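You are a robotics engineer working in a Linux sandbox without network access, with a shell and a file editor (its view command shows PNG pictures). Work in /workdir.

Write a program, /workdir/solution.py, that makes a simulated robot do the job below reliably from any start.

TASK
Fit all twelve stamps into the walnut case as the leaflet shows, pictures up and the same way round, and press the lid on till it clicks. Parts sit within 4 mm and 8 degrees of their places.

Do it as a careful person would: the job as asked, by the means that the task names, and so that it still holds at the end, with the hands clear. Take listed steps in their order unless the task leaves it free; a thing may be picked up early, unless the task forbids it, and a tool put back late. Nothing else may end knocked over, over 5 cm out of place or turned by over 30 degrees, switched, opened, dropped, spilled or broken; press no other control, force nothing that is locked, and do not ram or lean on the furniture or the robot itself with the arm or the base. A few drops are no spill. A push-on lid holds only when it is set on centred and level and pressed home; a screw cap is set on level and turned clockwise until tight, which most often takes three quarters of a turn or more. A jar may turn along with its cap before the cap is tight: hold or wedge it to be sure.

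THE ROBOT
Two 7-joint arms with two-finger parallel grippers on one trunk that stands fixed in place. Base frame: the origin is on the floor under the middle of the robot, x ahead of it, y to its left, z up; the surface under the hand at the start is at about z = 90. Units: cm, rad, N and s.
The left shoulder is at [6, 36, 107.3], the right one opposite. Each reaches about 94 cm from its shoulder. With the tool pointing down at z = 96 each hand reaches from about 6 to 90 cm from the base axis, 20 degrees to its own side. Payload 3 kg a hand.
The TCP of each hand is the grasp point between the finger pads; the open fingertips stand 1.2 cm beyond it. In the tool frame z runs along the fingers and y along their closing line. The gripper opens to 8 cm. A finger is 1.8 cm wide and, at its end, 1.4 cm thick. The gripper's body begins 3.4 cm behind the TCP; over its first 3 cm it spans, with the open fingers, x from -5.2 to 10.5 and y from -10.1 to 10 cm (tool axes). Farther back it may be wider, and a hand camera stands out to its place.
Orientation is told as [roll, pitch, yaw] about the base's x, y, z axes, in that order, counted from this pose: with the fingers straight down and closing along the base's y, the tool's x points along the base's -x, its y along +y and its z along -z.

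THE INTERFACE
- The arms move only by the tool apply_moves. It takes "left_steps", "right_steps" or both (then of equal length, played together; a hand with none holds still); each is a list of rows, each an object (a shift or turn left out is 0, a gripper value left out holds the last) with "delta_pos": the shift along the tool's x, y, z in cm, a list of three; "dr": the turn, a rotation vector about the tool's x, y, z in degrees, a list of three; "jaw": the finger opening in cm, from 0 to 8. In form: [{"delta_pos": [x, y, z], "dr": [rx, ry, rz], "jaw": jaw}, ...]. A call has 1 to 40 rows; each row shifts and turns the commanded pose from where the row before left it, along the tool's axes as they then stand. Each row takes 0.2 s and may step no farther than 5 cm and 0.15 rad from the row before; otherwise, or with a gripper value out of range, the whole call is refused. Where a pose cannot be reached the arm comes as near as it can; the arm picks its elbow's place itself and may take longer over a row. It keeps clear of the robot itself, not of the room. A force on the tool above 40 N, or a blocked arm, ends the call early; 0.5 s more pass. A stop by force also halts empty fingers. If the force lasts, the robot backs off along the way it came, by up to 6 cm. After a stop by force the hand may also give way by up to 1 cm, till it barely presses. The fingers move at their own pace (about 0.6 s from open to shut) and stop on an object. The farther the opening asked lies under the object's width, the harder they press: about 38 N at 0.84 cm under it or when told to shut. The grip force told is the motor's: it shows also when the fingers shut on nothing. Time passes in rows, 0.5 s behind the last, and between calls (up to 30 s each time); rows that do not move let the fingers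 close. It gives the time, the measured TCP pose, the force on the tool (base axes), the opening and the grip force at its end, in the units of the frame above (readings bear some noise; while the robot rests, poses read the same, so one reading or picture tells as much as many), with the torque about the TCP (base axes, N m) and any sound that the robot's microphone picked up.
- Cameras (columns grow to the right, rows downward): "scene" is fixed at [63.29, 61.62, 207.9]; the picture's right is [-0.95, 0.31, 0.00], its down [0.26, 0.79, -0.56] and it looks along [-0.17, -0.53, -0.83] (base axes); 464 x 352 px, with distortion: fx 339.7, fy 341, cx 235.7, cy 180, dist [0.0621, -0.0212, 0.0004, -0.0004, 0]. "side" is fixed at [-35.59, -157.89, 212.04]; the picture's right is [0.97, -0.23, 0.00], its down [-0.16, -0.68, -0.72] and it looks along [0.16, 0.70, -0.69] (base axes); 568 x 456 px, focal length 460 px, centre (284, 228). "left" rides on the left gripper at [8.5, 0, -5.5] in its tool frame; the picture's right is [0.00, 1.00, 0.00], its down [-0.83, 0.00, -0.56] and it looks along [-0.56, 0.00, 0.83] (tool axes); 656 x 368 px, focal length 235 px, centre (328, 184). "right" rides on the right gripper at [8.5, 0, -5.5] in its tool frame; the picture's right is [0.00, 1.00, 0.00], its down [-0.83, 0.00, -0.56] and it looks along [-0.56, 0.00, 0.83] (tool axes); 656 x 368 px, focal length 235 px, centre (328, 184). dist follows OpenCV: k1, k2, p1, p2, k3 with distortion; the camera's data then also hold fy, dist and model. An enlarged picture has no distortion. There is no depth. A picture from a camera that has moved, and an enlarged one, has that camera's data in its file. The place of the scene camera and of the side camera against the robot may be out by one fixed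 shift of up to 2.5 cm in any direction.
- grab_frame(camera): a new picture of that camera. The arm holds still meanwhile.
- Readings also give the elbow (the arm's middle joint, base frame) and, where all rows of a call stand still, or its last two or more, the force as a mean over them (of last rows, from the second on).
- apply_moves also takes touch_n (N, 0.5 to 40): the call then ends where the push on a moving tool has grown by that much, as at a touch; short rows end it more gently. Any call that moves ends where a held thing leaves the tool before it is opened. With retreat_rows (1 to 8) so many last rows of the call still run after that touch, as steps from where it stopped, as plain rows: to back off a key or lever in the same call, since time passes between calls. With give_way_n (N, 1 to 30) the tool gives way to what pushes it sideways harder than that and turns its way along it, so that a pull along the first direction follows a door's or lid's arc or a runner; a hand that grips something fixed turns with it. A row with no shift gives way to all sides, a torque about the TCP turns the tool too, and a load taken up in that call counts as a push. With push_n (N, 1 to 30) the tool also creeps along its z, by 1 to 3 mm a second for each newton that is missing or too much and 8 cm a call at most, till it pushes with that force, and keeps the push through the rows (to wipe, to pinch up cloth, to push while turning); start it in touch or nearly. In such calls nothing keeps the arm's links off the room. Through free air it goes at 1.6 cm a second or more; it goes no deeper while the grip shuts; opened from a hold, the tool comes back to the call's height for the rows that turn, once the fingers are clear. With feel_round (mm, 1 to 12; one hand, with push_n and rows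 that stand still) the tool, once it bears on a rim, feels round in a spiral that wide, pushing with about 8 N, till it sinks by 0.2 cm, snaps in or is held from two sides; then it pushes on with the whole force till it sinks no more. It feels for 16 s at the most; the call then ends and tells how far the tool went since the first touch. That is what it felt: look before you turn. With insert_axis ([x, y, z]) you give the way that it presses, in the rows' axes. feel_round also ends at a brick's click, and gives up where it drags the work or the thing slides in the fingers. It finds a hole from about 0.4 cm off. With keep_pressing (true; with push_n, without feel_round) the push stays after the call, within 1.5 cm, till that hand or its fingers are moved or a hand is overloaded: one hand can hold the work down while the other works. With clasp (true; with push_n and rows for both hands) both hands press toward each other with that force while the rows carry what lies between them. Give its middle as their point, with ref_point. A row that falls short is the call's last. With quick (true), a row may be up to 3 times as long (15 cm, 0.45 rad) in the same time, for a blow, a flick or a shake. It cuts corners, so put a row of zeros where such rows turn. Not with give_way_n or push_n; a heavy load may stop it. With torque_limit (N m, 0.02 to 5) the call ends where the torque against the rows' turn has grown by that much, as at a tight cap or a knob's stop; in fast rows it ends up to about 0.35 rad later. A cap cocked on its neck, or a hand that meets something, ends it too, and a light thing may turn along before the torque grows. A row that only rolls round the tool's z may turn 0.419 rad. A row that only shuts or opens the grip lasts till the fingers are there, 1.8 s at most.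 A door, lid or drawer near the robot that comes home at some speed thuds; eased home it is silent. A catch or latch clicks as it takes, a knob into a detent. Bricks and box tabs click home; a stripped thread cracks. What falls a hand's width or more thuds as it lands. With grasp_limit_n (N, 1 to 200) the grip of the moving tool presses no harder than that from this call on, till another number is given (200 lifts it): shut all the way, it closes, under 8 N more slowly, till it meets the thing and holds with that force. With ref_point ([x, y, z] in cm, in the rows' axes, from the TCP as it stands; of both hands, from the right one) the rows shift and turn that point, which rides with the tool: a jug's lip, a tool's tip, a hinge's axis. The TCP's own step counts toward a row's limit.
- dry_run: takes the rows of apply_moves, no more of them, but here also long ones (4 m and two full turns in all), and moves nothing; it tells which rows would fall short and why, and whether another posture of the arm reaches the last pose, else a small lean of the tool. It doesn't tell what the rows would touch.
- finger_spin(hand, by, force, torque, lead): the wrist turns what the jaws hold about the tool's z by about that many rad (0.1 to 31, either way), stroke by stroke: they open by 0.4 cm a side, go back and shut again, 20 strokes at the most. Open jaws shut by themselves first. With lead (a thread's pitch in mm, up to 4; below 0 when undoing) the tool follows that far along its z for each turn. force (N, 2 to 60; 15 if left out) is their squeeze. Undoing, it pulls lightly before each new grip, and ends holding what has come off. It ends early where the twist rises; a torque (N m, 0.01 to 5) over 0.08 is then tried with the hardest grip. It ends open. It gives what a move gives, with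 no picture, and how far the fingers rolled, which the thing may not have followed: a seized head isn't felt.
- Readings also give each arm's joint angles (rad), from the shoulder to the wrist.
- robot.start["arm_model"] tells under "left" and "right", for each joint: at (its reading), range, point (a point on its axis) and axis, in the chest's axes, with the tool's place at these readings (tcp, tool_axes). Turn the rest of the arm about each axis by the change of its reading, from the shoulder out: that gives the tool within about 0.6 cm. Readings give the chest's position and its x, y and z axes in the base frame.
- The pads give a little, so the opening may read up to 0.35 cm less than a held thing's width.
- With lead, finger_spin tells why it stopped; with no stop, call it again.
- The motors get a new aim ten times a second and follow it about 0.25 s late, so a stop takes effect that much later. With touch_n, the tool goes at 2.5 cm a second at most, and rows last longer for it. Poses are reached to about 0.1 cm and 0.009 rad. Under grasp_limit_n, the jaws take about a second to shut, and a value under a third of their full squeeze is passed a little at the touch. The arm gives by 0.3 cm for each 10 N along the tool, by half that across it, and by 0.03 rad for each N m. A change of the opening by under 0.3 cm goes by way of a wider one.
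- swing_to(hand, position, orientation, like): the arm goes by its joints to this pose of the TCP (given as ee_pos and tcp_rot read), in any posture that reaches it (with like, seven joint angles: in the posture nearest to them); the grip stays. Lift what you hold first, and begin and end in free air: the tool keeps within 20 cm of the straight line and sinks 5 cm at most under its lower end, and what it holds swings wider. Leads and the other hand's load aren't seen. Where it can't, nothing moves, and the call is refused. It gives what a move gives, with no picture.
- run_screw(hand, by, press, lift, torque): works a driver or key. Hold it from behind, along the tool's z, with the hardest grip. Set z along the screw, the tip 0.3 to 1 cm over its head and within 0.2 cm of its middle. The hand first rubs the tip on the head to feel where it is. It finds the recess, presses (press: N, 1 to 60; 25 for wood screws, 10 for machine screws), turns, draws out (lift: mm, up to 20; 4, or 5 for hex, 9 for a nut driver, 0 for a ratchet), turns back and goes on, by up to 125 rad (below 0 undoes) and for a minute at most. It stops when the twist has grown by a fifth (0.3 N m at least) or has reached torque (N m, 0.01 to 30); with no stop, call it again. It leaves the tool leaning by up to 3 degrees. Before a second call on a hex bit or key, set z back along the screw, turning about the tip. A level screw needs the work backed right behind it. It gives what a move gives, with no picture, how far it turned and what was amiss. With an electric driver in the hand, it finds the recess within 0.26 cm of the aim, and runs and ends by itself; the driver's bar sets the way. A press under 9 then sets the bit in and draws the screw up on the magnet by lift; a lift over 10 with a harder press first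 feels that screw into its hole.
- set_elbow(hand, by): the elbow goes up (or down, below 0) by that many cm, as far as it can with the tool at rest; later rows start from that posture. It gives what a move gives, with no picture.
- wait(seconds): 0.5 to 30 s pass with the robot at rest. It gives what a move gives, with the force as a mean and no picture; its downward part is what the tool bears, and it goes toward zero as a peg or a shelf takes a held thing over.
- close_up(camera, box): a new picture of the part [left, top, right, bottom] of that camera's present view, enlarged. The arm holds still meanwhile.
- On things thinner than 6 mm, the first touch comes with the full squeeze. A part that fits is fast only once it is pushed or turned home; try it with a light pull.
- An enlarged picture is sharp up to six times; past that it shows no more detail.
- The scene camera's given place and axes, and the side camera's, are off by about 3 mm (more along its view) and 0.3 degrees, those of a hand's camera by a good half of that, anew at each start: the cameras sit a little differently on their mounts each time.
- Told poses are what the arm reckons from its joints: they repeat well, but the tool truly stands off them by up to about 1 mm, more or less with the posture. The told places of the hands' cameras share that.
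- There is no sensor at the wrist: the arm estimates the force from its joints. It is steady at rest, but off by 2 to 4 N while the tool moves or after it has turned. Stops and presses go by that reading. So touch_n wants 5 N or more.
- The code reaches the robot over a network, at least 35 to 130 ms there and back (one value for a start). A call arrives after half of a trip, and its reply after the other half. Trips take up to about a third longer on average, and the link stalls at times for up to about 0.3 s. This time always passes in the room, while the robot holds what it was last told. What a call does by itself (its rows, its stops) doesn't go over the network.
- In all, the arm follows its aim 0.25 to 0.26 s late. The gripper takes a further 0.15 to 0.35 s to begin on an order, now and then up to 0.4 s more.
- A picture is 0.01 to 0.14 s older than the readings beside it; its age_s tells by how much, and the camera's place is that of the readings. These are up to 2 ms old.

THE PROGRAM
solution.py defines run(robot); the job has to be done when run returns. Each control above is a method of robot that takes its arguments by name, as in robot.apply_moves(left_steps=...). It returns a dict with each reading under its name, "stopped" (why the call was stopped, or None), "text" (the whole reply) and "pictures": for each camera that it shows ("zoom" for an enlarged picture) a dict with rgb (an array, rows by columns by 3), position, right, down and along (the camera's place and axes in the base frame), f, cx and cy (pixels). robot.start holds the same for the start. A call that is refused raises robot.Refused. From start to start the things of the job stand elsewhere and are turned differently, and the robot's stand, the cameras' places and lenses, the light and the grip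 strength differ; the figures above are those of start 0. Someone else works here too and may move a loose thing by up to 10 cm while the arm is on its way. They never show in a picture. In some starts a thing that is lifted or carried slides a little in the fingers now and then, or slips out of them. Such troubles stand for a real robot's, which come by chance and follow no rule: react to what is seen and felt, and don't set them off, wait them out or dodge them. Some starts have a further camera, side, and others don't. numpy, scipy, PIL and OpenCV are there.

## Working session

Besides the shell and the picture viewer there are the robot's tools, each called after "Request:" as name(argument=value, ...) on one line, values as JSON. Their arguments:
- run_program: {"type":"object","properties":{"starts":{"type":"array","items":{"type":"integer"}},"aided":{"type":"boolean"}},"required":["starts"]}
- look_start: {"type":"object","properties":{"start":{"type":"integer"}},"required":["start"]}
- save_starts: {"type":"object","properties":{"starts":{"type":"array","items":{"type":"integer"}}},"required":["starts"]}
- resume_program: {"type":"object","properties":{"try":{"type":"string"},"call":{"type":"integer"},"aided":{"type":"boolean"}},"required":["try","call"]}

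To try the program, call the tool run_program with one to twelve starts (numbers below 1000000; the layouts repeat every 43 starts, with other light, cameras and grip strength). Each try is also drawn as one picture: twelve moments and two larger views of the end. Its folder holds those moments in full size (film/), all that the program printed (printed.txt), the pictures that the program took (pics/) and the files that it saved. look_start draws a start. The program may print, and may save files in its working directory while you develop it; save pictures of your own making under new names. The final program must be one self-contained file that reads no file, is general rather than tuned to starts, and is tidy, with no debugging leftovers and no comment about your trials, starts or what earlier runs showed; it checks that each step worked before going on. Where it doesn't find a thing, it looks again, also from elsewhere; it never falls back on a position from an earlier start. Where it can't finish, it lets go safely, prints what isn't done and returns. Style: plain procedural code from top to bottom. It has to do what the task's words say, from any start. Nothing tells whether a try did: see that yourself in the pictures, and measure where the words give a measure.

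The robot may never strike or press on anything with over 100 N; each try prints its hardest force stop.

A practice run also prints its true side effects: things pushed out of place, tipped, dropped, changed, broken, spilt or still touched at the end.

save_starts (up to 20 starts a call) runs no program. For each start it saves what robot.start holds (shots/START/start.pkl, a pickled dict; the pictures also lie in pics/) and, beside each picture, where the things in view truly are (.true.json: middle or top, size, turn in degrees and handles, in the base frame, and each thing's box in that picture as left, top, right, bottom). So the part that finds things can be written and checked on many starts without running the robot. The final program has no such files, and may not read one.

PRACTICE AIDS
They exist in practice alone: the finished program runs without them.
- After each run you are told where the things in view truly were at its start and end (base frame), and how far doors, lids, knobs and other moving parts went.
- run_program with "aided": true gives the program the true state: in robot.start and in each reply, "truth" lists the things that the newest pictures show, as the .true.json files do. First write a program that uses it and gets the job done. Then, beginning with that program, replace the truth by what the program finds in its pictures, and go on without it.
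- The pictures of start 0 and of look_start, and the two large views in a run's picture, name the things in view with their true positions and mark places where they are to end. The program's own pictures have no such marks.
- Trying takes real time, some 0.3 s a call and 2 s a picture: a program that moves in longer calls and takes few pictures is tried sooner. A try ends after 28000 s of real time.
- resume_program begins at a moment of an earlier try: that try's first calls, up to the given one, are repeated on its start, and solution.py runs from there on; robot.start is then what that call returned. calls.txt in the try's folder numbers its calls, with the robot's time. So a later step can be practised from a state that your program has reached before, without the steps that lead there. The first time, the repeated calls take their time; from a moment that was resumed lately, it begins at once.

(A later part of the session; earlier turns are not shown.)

View /tmp/m.png

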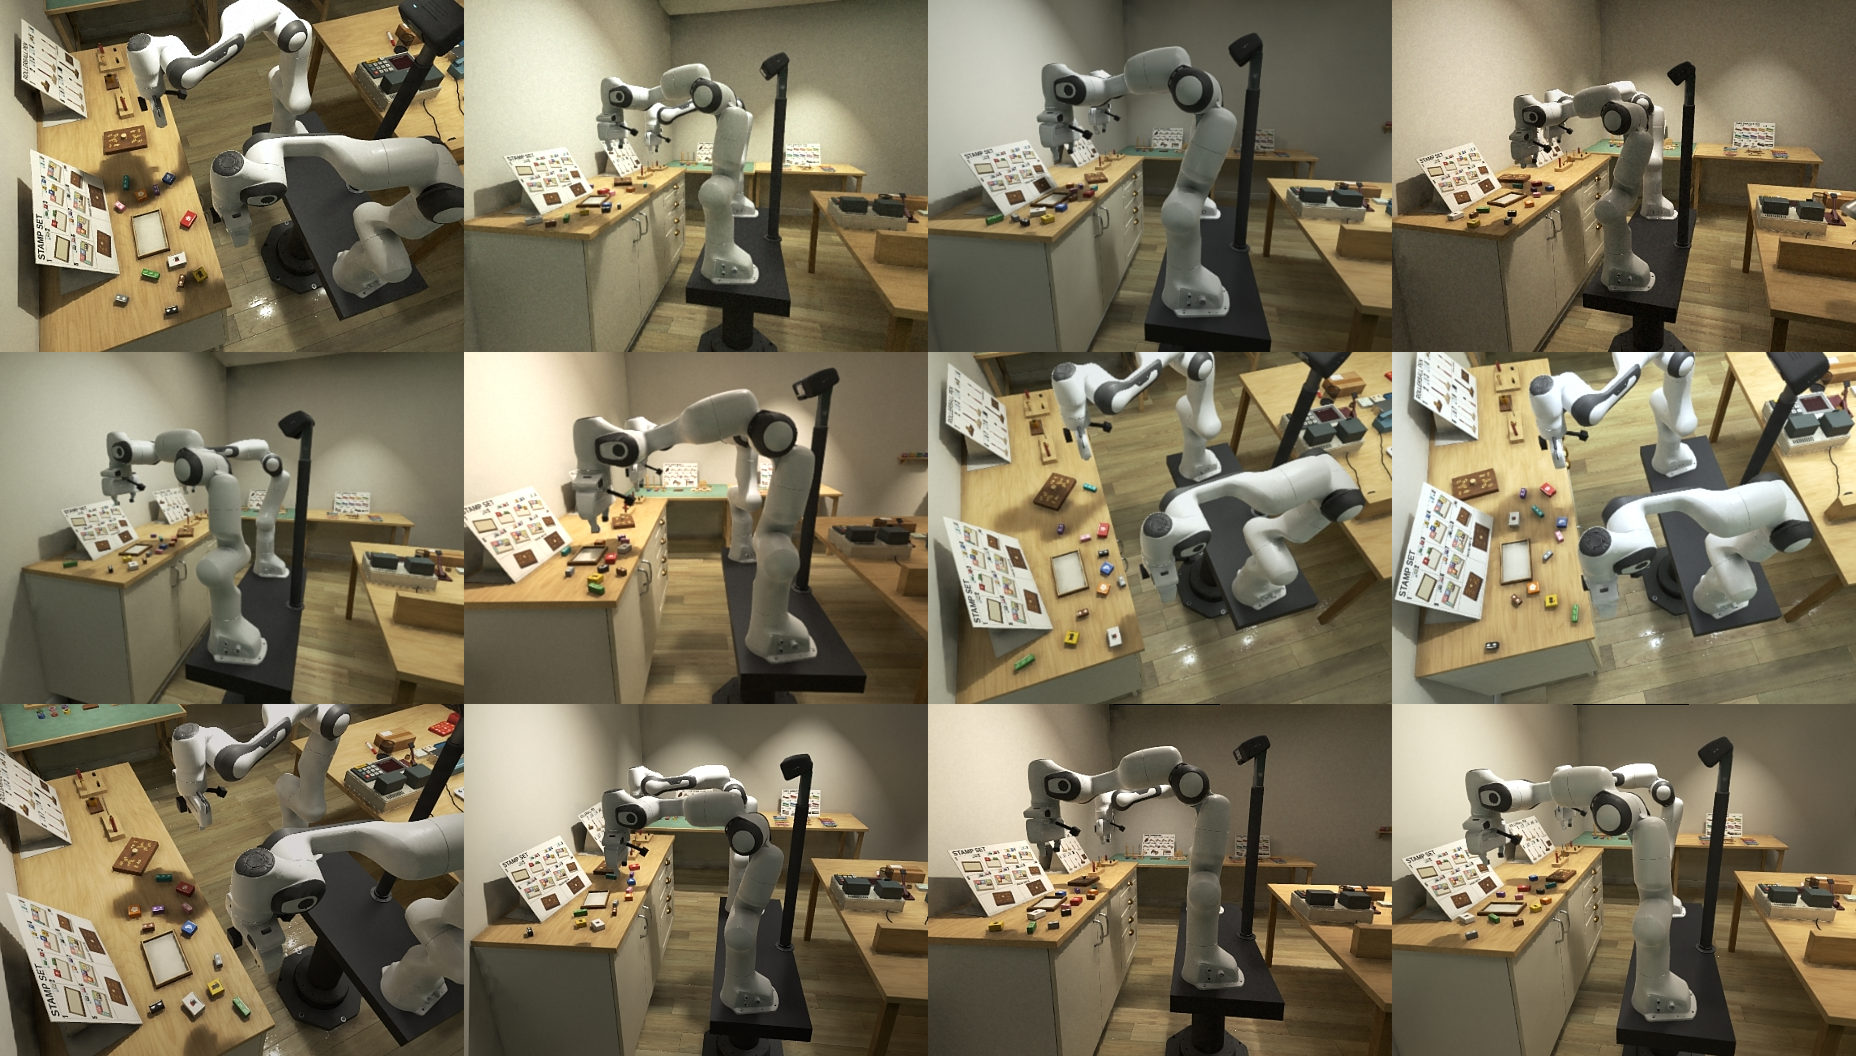

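View /tmp/m2.png

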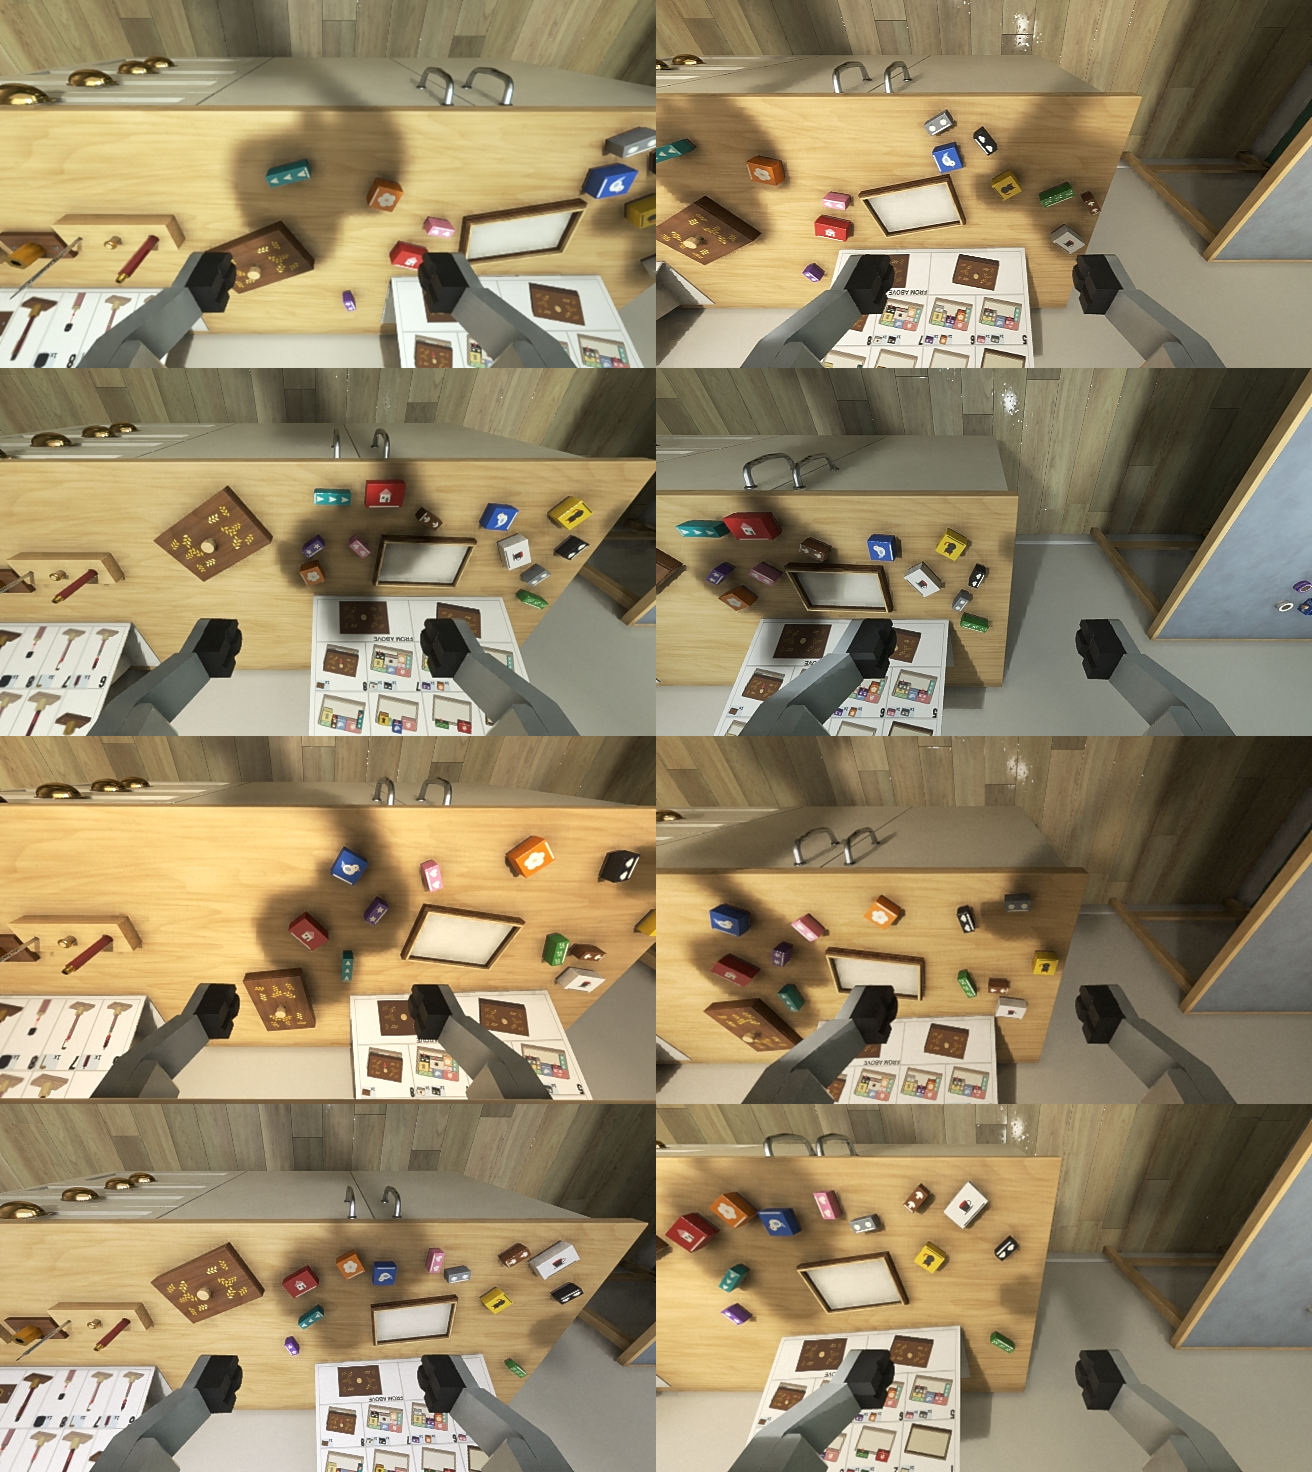

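```bash
cd /workdir; mkdir -p dev; cat > dev/base.py <<'E'
import numpy as np, cv2, pickle
from scipy.spatial.transform import Rotation as Rot
DOWN=np.diag([-1.,1.,-1.])
S={}
def rot(roll=0,pitch=0,yaw=0): return Rot.from_euler('xyz',[roll,pitch,yaw]).as_matrix()@DOWN
def pose(h):
    r=S['last']; return np.array(r[h+'_ee_pos'],float), rot(*r[h+'_tcp_rot'])
def rows(p0,R0,p1,R1,step=4.,turn=.14,jaw=None):
    rv=Rot.from_matrix(R0.T@R1).as_rotvec()
    n=max(1,int(np.ceil(max(np.linalg.norm(p1-p0)/step,np.linalg.norm(rv)/turn))))
    out=[]
    for i in range(n):
        R=R0@Rot.from_rotvec(rv*i/n).as_matrix()
        d={'delta_pos':(R.T@(p1-p0)/n).tolist(),'dr':np.degrees(rv/n).tolist()}
        if jaw is not None: d['jaw']=jaw
        out.append(d)
    return out
def go(robot,h,p,R=None,step=4.,jaw=None,**k):
    p0,R0=pose(h)
    if R is None: R=R0
    rs=rows(p0,R0,np.array(p,float),R,step=step,jaw=jaw)
    for i in range(0,len(rs),40):
        S['last']=r=robot.apply_moves(**{h+'_steps':rs[i:i+40]},**k)
    print('go',h,np.round(p,2),'->',r[h+'_ee_pos'],r[h+'_tcp_rot'],r['stopped'],'F',r[h+'_contact_force'],'w',r[h+'_grip_width'],r[h+'_grip_force'],'t',r['t'],list(r['pictures']))
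    return r
E
cat dev/base.py > solution.py; cat >> solution.py <<'E'
def run(robot):
    S['last']=robot.start
    c=[t for t in robot.start['truth'] if t['name']=='walnut stamp case'][0]['centre']
    r=go(robot,'left',[70,c[1],128],rot(0,-0.2,0))
    print(r['text']); print({k:v for k,v in r.items() if k not in('pictures','text','truth')})
    r=robot.grab_frame(camera='left'); print(r['text'])
    r=go(robot,'left',[76,c[1],128],rot(0,-0.5,0))
    r=robot.grab_frame(camera='left')
    r=robot.close_up(camera='left',box=[128,20,528,280]); print(r['text'],{k:(v if k!='rgb' else v.shape) for k,v in r['pictures']['zoom'].items()})
    for b in ([150,20,340,130],[320,20,510,130],[150,110,340,220],[320,110,510,220],[150,180,340,290],[320,180,510,290]):
        r=robot.close_up(camera='left',box=b); print(r['pictures']['zoom']['rgb'].shape, r['t'])
E
```

```text
(no output)
```

Request:
run_program(starts=[0,11], aided=true)

```text
start 0: the program crashed; ended at 4 s after 6 calls; force stops 0; side effects: none; picture: runs/003_start0/film.png
truly, at the start (base frame, cm): walnut stamp case middle [76.0, 2.2, 91.0], turned -91.0 degrees; house stamp middle [61.2, 1.8, 91.3], turned -136.0 degrees; bird stamp middle [64.4, -18.9, 91.3], turned -135.0 degrees; leaf stamp middle [78.4, 18.0, 91.3], turned 146.0 degrees; toadstool stamp middle [69.0, 23.5, 91.3], turned 155.0 degrees; cat stamp middle [62.4, 23.6, 91.3], turned 15.0 degrees; tree stamp middle [81.1, -22.3, 91.3], turned 168.0 degrees; heart stamp middle [84.8, -12.1, 91.3], turned -55.0 degrees; star stamp middle [70.2, -15.0, 91.3], turned -91.0 degrees; flower stamp middle [76.2, -14.3, 91.3], turned -170.0 degrees; cup stamp middle [68.8, 16.0, 91.3], turned -1.0 degrees; apple stamp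 middle [88.8, 22.9, 91.3], turned 148.0 degrees; cloud stamp middle [74.1, 31.7, 91.3], turned -5.0 degrees; stamp case lid middle [78.0, -45.2, 92.2], turned 176.0 degrees
truly, at the end (base frame, cm): walnut stamp case middle [76.0, 2.2, 91.0], turned -91.0 degrees; house stamp middle [61.2, 1.8, 91.3], turned -136.0 degrees; bird stamp middle [64.4, -18.9, 91.3], turned -135.0 degrees; leaf stamp middle [78.4, 18.0, 91.3], turned 146.0 degrees; toadstool stamp middle [69.0, 23.5, 91.3], turned 155.0 degrees; cat stamp middle [62.4, 23.6, 91.3], turned 15.0 degrees; tree stamp middle [81.1, -22.3, 91.3], turned 168.0 degrees; heart stamp middle [84.8, -12.1, 91.3], turned -55.0 degrees; star stamp middle [70.2, -15.0, 91.3], turned -91.0 degrees; flower stamp middle [76.2, -14.3, 91.3], turned -170.0 degrees; cup stamp middle [68.8, 16.0, 91.3], turned -1.0 degrees; apple stamp middle [88.8, 22.9, 91.3], turned 148.0 degrees; cloud stamp middle [74.1, 31.7, 91.3], turned -5.0 degrees; stamp case lid middle [78.0, -45.2, 92.2], turned 176.0 degrees; leaflet middle [99.0, -6.6, 103.3], turned -88.0 degrees
03, 2.18, 127.99]
left_tcp_rot: [0.0, -0.2, 0.002]
left_contact_force: [-0.5, 0.7, -1.0]
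left_moment: [-0.04, 0.08, 0.01]
left_grip_width: 8.0
left_grip_force: 0.0
left_joint angles: [0.429, 0.716, 0.248, 0.515, -0.279, 1.751, 0.531]
left_elbow: [29.51, 23.0, 125.89]
right_ee_pos: [61.51, -25.91, 120.48]
right_tcp_rot: [0.0, 0.0, 0.0]
right_contact_force: [1.6, 0.0, -0.5]
right_moment: [0.09, 0.27, 0.01]
right_grip_width: 8.0
right_grip_force: 0.0
right_joint angles: [0.098, 0.005, 0.082, 1.717, 0.0, 1.419, 0.18]
right_elbow: [14.31, -34.5, 138.9]
left joints allow a turn about the tool's z of: [4.189, -1.571]
chest position: [0.02, 0.01, 107.32]
chest axes: [[1.0, -0.0001, -0.0001], [0.0001, 1.0, 0.0], [0.0001, 0.0, 1.0]]
{'stopped': None, 't': 2.6, 'left_ee_pos': [70.03, 2.18, 127.99], 'left_tcp_rot': [0.0, -0.2, 0.002], 'left_contact_force': [-0.5, 0.7, -1.0], 'left_moment': [-0.04, 0.08, 0.01], 'left_grip_width': 8.0, 'left_grip_force': 0.0, 'left_joint angles': [0.429, 0.716, 0.248, 0.515, -0.279, 1.751, 0.531], 'left_elbow': [29.51, 23.0, 125.89], 'right_ee_pos': [61.51, -25.91, 120.48], 'right_tcp_rot': [0.0, 0.0, 0.0], 'right_contact_force': [1.6, 0.0, -0.5], 'right_moment': [0.09, 0.27, 0.01], 'right_grip_width': 8.0, 'right_grip_force': 0.0, 'right_joint angles': [0.098, 0.005, 0.082, 1.717, 0.0, 1.419, 0.18], 'right_elbow': [14.31, -34.5, 138.9], "left joints allow a turn about the tool's z of": [4.189, -1.571], 'chest position': [0.02, 0.01, 107.32], 'chest axes': [[1.0, -0.0001, -0.0001], [0.0001, 1.0, 0.0], [0.0001, 0.0, 1.0]]}
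taken
go left [ 76.    2.2 128. ] -> [75.86, 2.2, 127.95] [0.002, -0.499, -0.002] None F [-0.9, -1.2, 1.1] w 8.0 0.1 t 4.0 []
1.42 times; it has an f, cx and cy of its own {'position': array([ 65.81,   2.18, 128.64]), 'right': array([7.e-04, 1.e+00, 6.e-04]), 'down': array([ 4.573e-01, -8.000e-04,  8.893e-01]), 'along': array([ 8.893e-01, -3.000e-04, -4.573e-01]), 'f': 332.3, 'cx': 328.0, 'cy': 232.1, 'age_s': 0.124, 'rgb': (368, 656, 3)}
Traceback (most recent call last):
  File "solution.py", line 36, in run
    r=robot.close_up(camera='left',box=b); print(r['pictures']['zoom']['rgb'].shape, r['t'])
                                                                                     ~^^^^^
KeyError: 't'

start 11: the program crashed; ended at 4 s after 6 calls; force stops 0; side effects: none; picture: runs/003_start11/film.png
truly, at the start (base frame, cm): walnut stamp case middle [75.7, 5.6, 91.0], turned -176.0 degrees; house stamp middle [77.0, -18.0, 91.3], turned 10.0 degrees; bird stamp middle [79.3, -34.2, 91.3], turned -39.0 degrees; leaf stamp middle [73.7, 16.1, 91.3], turned -30.0 degrees; toadstool stamp middle [62.2, 18.0, 91.3], turned -53.0 degrees; cat stamp middle [60.7, 4.4, 91.3], turned 54.0 degrees; tree stamp middle [64.8, -24.0, 91.3], turned 139.0 degrees; heart stamp middle [74.3, -7.0, 91.3], turned 21.0 degrees; star stamp middle [84.8, -8.8, 91.3], turned 179.0 degrees; flower stamp middle [59.6, -4.3, 91.3], turned -24.0 degrees; cup stamp middle [85.0, 17.2, 91.3], turned 150.0 degrees; apple stamp middle [74.7, 29.5, 91.3], turned 44.0 degrees; cloud stamp middle [66.8, -15.0, 91.3], turned 169.0 degrees; stamp case lid middle [64.7, -40.8, 92.2], turned 85.0 degrees
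truly, at the end (base frame, cm): walnut stamp case middle [75.7, 5.6, 91.0], turned -176.0 degrees; house stamp middle [77.0, -18.0, 91.3], turned 10.0 degrees; bird stamp middle [79.3, -34.2, 91.3], turned -39.0 degrees; leaf stamp middle [73.7, 16.1, 91.3], turned -30.0 degrees; toadstool stamp middle [62.2, 18.0, 91.3], turned -53.0 degrees; cat stamp middle [60.7, 4.4, 91.3], turned 54.0 degrees; tree stamp middle [64.8, -24.0, 91.3], turned 139.0 degrees; heart stamp middle [74.3, -7.0, 91.3], turned 21.0 degrees; star stamp middle [84.8, -8.8, 91.3], turned 179.0 degrees; flower stamp middle [59.6, -4.3, 91.3], turned -24.0 degrees; cup stamp middle [85.0, 17.2, 91.3], turned 150.0 degrees; apple stamp middle [74.7, 29.5, 91.3], turned 44.0 degrees; cloud stamp middle [66.8, -15.0, 91.3], turned 169.0 degrees; stamp case lid middle [64.7, -40.8, 92.2], turned 85.0 degrees; leaflet middle [101.1, -3.0, 103.3], turned -89.0 degrees
64, 128.06]
left_tcp_rot: [0.004, -0.204, 0.002]
left_contact_force: [-1.8, 0.9, -0.8]
left_moment: [0.09, -0.09, 0.06]
left_grip_width: 8.0
left_grip_force: 0.0
left_joint angles: [0.374, 0.511, 0.169, 0.859, -0.185, 1.6, 0.496]
left_elbow: [26.51, 26.51, 130.9]
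right_ee_pos: [54.57, -28.37, 123.02]
right_tcp_rot: [0.0, 0.0, 0.0]
right_contact_force: [0.1, -0.6, -0.4]
right_moment: [0.27, 0.11, -0.04]
right_grip_width: 8.0
right_grip_force: 0.2
right_joint angles: [0.08, -0.216, 0.066, 1.901, 0.014, 1.456, 0.143]
right_elbow: [7.19, -35.3, 139.9]
left joints allow a turn about the tool's z of: [4.189, -1.571]
chest position: [-0.02, 0.04, 107.28]
chest axes: [[1.0, 0.0, 0.0002], [0.0, 1.0, -0.0003], [-0.0002, 0.0003, 1.0]]
{'stopped': None, 't': 1.8, 'left_ee_pos': [70.01, 5.64, 128.06], 'left_tcp_rot': [0.004, -0.204, 0.002], 'left_contact_force': [-1.8, 0.9, -0.8], 'left_moment': [0.09, -0.09, 0.06], 'left_grip_width': 8.0, 'left_grip_force': 0.0, 'left_joint angles': [0.374, 0.511, 0.169, 0.859, -0.185, 1.6, 0.496], 'left_elbow': [26.51, 26.51, 130.9], 'right_ee_pos': [54.57, -28.37, 123.02], 'right_tcp_rot': [0.0, 0.0, 0.0], 'right_contact_force': [0.1, -0.6, -0.4], 'right_moment': [0.27, 0.11, -0.04], 'right_grip_width': 8.0, 'right_grip_force': 0.2, 'right_joint angles': [0.08, -0.216, 0.066, 1.901, 0.014, 1.456, 0.143], 'right_elbow': [7.19, -35.3, 139.9], "left joints allow a turn about the tool's z of": [4.189, -1.571], 'chest position': [-0.02, 0.04, 107.28], 'chest axes': [[1.0, 0.0, 0.0002], [0.0, 1.0, -0.0003], [-0.0002, 0.0003, 1.0]]}
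taken
go left [ 76.    5.6 128. ] -> [75.98, 5.55, 127.89] [-0.005, -0.489, -0.003] None F [-2.5, 1.1, 0.2] w 8.0 0.1 t 3.2 []
1.42 times; it has an f, cx and cy of its own {'position': array([ 65.9 ,   5.57, 128.66]), 'right': array([ 0.0064,  1.    , -0.0038]), 'down': array([4.629e-01, 4.000e-04, 8.864e-01]), 'along': array([ 0.8864, -0.0075, -0.4629]), 'f': 332.3, 'cx': 328.0, 'cy': 232.1, 'age_s': 0.042, 'rgb': (368, 656, 3)}
Traceback (most recent call last):
  File "solution.py", line 36, in run
    r=robot.close_up(camera='left',box=b); print(r['pictures']['zoom']['rgb'].shape, r['t'])
                                                                                     ~^^^^^
KeyError: 't'
```

```bash
cd /workdir; ls -R runs/003_start0 | head -50; cat runs/003_start0/calls.txt; cat > dev/mont.py <<'E'
import sys,cv2,numpy as np
# usage: mont.py out cols scale flip files...
out,cols,sc,flip=sys.argv[1],int(sys.argv[2]),float(sys.argv[3]),int(sys.argv[4])
ims=[cv2.imread(f) for f in sys.argv[5:]]
ims=[cv2.resize(i,None,fx=sc,fy=sc,interpolation=cv2.INTER_CUBIC if sc>1 else cv2.INTER_AREA) for i in ims]
if flip: ims=[i[::-1,::-1].copy() for i in ims]
for i,f in zip(ims,sys.argv[5:]): cv2.putText(i,f[-28:],(2,12),0,0.4,(0,255,255),1)
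h=max(i.shape[0] for i in ims); w=max(i.shape[1] for i in ims)
W=np.zeros((h*((len(ims)+cols-1)//cols),w*cols,3),np.uint8)
for k,i in enumerate(ims): W[k//cols*h:k//cols*h+i.shape[0],k%cols*w:k%cols*w+i.shape[1]]=i
cv2.imwrite(out,W)
E
python3 dev/mont.py /tmp/m.png 2 1 1 runs/003_start0/pics/00[1-9]*.png runs/003_start11/pics/00[1-9]*.png
```

```text
runs/003_start0:
calls.txt
film
film.png
pics
printed.txt
solution.py

runs/003_start0/film:
00_0s.png
01_0s.png
02_0s.png
03_0s.png
04_0s.png
05_0s.png
06_4s.png
07_4s.png
08_4s.png
09_4s.png
10_4s.png
11_4s.png

runs/003_start0/pics:
000_left.json
000_left.png
000_right.json
000_right.png
000_scene.json
000_scene.png
000_side.json
000_side.png
002_left.json
002_left.png
004_left.json
004_left.png
005_zoom.json
005_zoom.png
006_zoom.json
006_zoom.png
1 2.6 s apply_moves
2 2.7 s grab_frame
3 4.0 s apply_moves
4 4.1 s grab_frame
5 4.1 s close_up
6 4.2 s close_up
```

View /tmp/m.png

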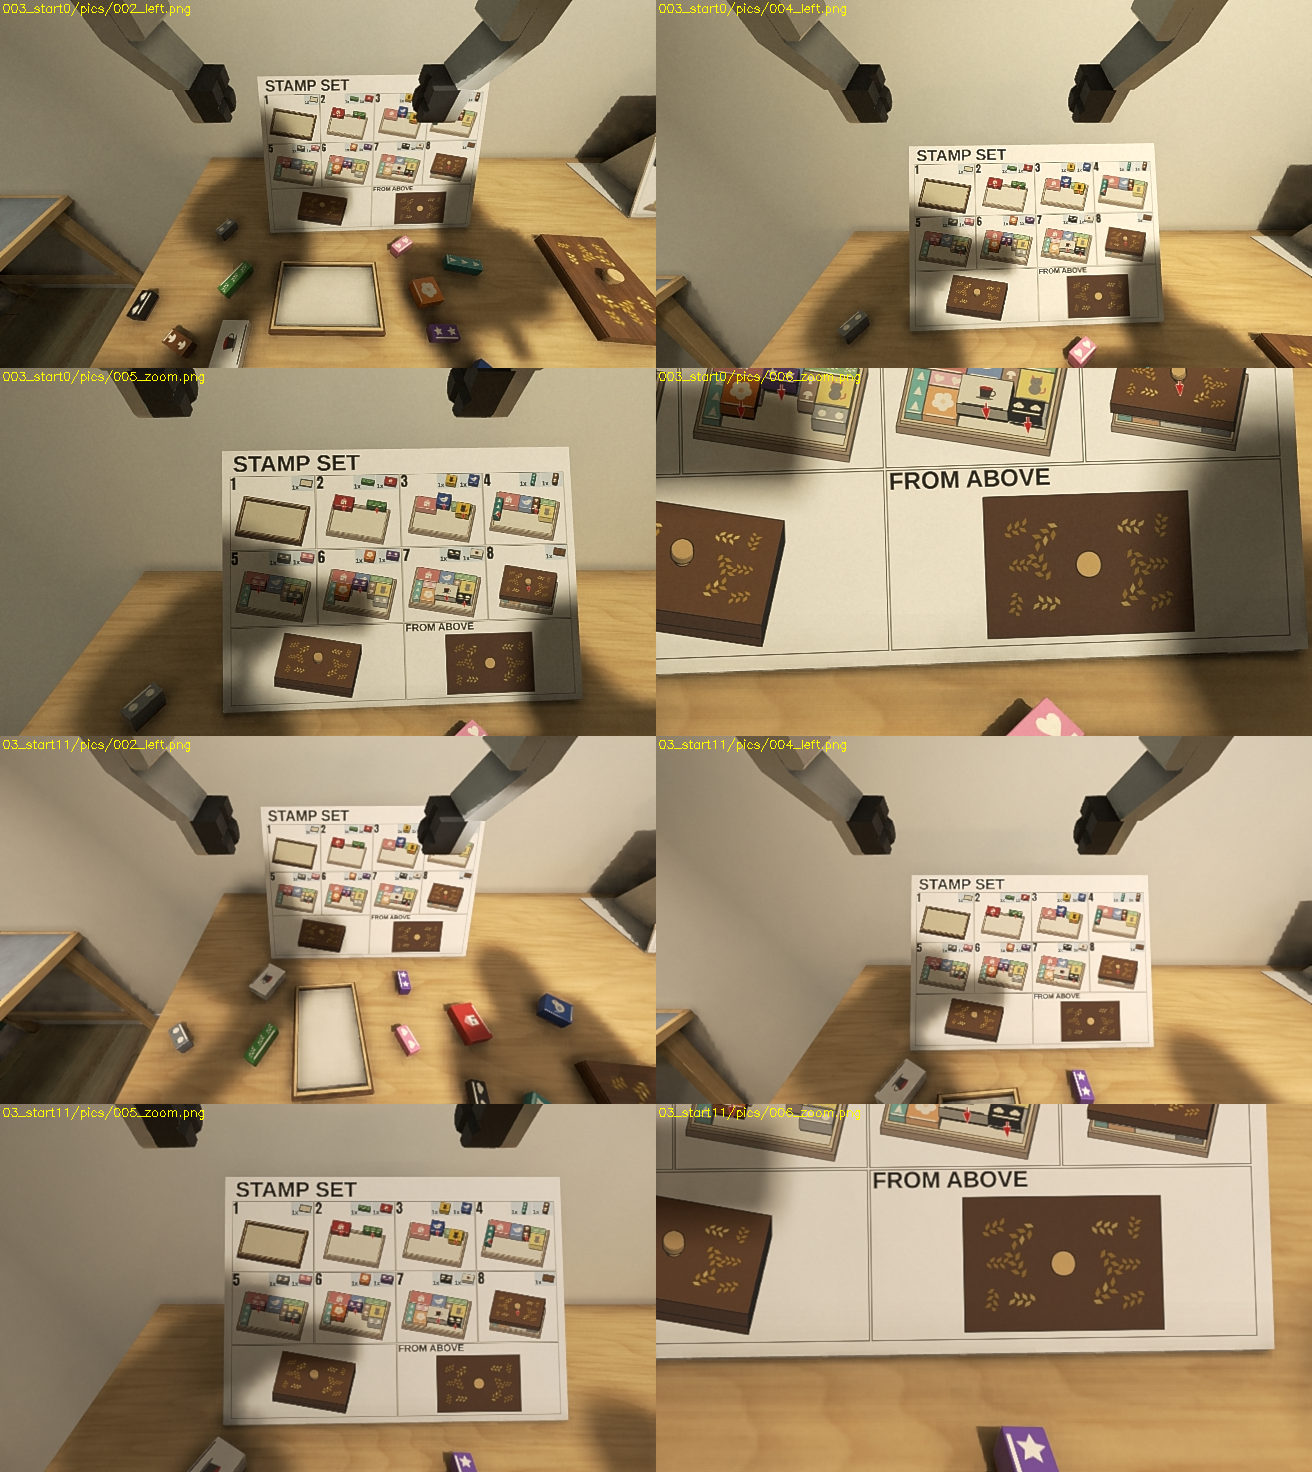

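```bash
cd /workdir; cat >> dev/base.py <<'E'
def proj(pic,P):
    d=np.asarray(P,float)-pic['position']; z=d@pic['along']
    return np.stack([pic['cx']+pic['f']*(d@pic['right'])/z,pic['cy']+pic['f']*(d@pic['down'])/z],-1)
def zoom(robot,h,pic,P,r):
    u=proj(pic,P); s=r*pic['f']/((np.asarray(P)-pic['position'])@pic['along'])
    b=[max(0,u[0]-s),max(0,u[1]-s),min(656,u[0]+s),min(368,u[1]+s)]
    try:
        r=robot.close_up(camera=h,box=[int(x) for x in b]); print(r['text'])
        return r
    except robot.Refused as e: print('refused',e)
E
cat dev/base.py > solution.py; cat >> solution.py <<'E'
def run(robot):
    S['last']=robot.start
    T={t['name']:t for t in robot.start['truth']}
    r=go(robot,'right',[55,-45,120])
    r=go(robot,'left',[76,5.6,128],rot(0,-0.5,0))
    r=robot.grab_frame(camera='left')
    for row in (0,1):
        for col in range(4):
            x=656-(289+col*58.5); y=368-(180+row*51)
            robot.close_up(camera='left',box=[int(x-32),int(y-28),int(x+32),int(y+28)])
    r=go(robot,'left',[62,10,112],rot(0,0.3,0))
    pic=robot.grab_frame(camera='left')['pictures']['left']
    for n in ['walnut stamp case','leaf stamp','toadstool stamp','cat stamp','flower stamp','cup stamp','apple stamp']:
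        zoom(robot,'left',pic,T[n]['centre'],10 if 'case' in n else 4)
    r=go(robot,'left',[55,35,120],rot(0,0,0))
    r=go(robot,'right',[66,-25,112],rot(0,0.3,0))
    pic=robot.grab_frame(camera='right')['pictures']['right']
    for n in ['stamp case lid','house stamp','bird stamp','tree stamp','heart stamp','star stamp','cloud stamp']:
        zoom(robot,'right',pic,T[n]['centre'],10 if 'case' in n else 4)
E
```

```text
(no output)
```

Request:
run_program(starts=[11], aided=true)

```text
start 11: the program ran to its end; ended at 14 s after 30 calls; force stops 0; side effects: none; picture: runs/004_start11/film.png
truly, at the start (base frame, cm): walnut stamp case middle [75.7, 5.6, 91.0], turned -176.0 degrees; house stamp middle [77.0, -18.0, 91.3], turned 10.0 degrees; bird stamp middle [79.3, -34.2, 91.3], turned -39.0 degrees; leaf stamp middle [73.7, 16.1, 91.3], turned -30.0 degrees; toadstool stamp middle [62.2, 18.0, 91.3], turned -53.0 degrees; cat stamp middle [60.7, 4.4, 91.3], turned 54.0 degrees; tree stamp middle [64.8, -24.0, 91.3], turned 139.0 degrees; heart stamp middle [74.3, -7.0, 91.3], turned 21.0 degrees; star stamp middle [84.8, -8.8, 91.3], turned 179.0 degrees; flower stamp middle [59.6, -4.3, 91.3], turned -24.0 degrees; cup stamp middle [85.0, 17.2, 91.3], turned 150.0 degrees; apple stamp middle [74.7, 29.5, 91.3], turned 44.0 degrees; cloud stamp middle [66.8, -15.0, 91.3], turned 169.0 degrees; stamp case lid middle [64.7, -40.8, 92.2], turned 85.0 degrees
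truly, at the end (base frame, cm): walnut stamp case middle [75.7, 5.6, 91.0], turned -176.0 degrees; house stamp middle [77.0, -18.0, 91.3], turned 10.0 degrees; bird stamp middle [79.3, -34.2, 91.3], turned -39.0 degrees; leaf stamp middle [73.7, 16.1, 91.3], turned -30.0 degrees; toadstool stamp middle [62.2, 18.0, 91.3], turned -53.0 degrees; cat stamp middle [60.7, 4.4, 91.3], turned 54.0 degrees; tree stamp middle [64.8, -24.0, 91.3], turned 139.0 degrees; heart stamp middle [74.3, -7.0, 91.3], turned 21.0 degrees; star stamp middle [84.8, -8.8, 91.3], turned 179.0 degrees; flower stamp middle [59.6, -4.3, 91.3], turned -24.0 degrees; cup stamp middle [85.0, 17.2, 91.3], turned 150.0 degrees; apple stamp middle [74.7, 29.5, 91.3], turned 44.0 degrees; cloud stamp middle [66.8, -15.0, 91.3], turned 169.0 degrees; stamp case lid middle [64.7, -40.8, 92.2], turned 85.0 degrees; pen barrel middle [75.0, -62.0, 95.5], turned -90.0 degrees; leaflet middle [101.1, -3.0, 103.3], turned -89.0 degrees
go right [ 55 -45 120] -> [54.96, -45.05, 120.04] [0.004, 0.0, 0.0] None F [1.3, 1.6, -0.8] w 8.0 0.0 t 1.6 []
go left [ 76.    5.6 128. ] -> [75.97, 5.66, 128.0] [0.0, -0.499, 0.002] None F [-1.9, 2.0, 0.7] w 8.0 0.0 t 3.7 []
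go left [ 62  10 112] -> [62.06, 9.97, 112.0] [0.004, 0.297, -0.002] None F [0.5, 1.1, 0.4] w 8.0 0.1 t 7.0 []
2.61 times; it has an f, cx and cy of its own
6.34 times; it has an f, cx and cy of its own
5.66 times; it has an f, cx and cy of its own
5.58 times; it has an f, cx and cy of its own
5.58 times; it has an f, cx and cy of its own
6.94 times; it has an f, cx and cy of its own
6.46 times; it has an f, cx and cy of its own
go left [ 55  35 120] -> [54.92, 34.99, 119.89] [-0.005, 0.002, 0.0] None F [0.2, -0.3, -0.1] w 8.0 0.0 t 10.0 []
go right [ 66 -25 112] -> [66.07, -24.96, 112.04] [-0.002, 0.302, -0.002] None F [1.1, 1.1, -0.2] w 8.0 0.0 t 12.9 []
2.18 times; it has an f, cx and cy of its own
6.34 times; it has an f, cx and cy of its own
6.46 times; it has an f, cx and cy of its own
5.66 times; it has an f, cx and cy of its own
6.24 times; it has an f, cx and cy of its own
6.81 times; it has an f, cx and cy of its own
5.75 times; it has an f, cx and cy of its own
```

```bash
cd /workdir; ls runs/004_start11/pics/*.png; python3 - <<'E'
import cv2,numpy as np
ims=[cv2.imread(f'runs/004_start11/pics/{i:03d}_zoom.png')[::-1,::-1][:,100:556] for i in range(4,12)]
ims=[cv2.resize(i,None,fx=1.3,fy=1.3,interpolation=cv2.INTER_CUBIC) for i in ims]
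ims.append(ims[0]*0)
cv2.imwrite('/tmp/m.png',np.vstack([np.hstack(ims[i:i+3]) for i in (0,3,6)]))
E
python3 dev/mont.py /tmp/m2.png 3 1 1 runs/004_start11/pics/01[3-9]*.png runs/004_start11/pics/02*.png  runs/004_start11/pics/03*.png
```

```text
runs/004_start11/pics/000_left.png
runs/004_start11/pics/000_right.png
runs/004_start11/pics/000_scene.png
runs/004_start11/pics/000_side.png
runs/004_start11/pics/003_left.png
runs/004_start11/pics/004_zoom.png
runs/004_start11/pics/005_zoom.png
runs/004_start11/pics/006_zoom.png
runs/004_start11/pics/007_zoom.png
runs/004_start11/pics/008_zoom.png
runs/004_start11/pics/009_zoom.png
runs/004_start11/pics/010_zoom.png
runs/004_start11/pics/011_zoom.png
runs/004_start11/pics/014_left.png
runs/004_start11/pics/015_zoom.png
runs/004_start11/pics/016_zoom.png
runs/004_start11/pics/017_zoom.png
runs/004_start11/pics/018_zoom.png
runs/004_start11/pics/019_zoom.png
runs/004_start11/pics/020_zoom.png
runs/004_start11/pics/021_zoom.png
runs/004_start11/pics/025_right.png
runs/004_start11/pics/026_zoom.png
runs/004_start11/pics/027_zoom.png
runs/004_start11/pics/028_zoom.png
runs/004_start11/pics/029_zoom.png
runs/004_start11/pics/030_zoom.png
runs/004_start11/pics/031_zoom.png
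runs/004_start11/pics/032_zoom.png
```

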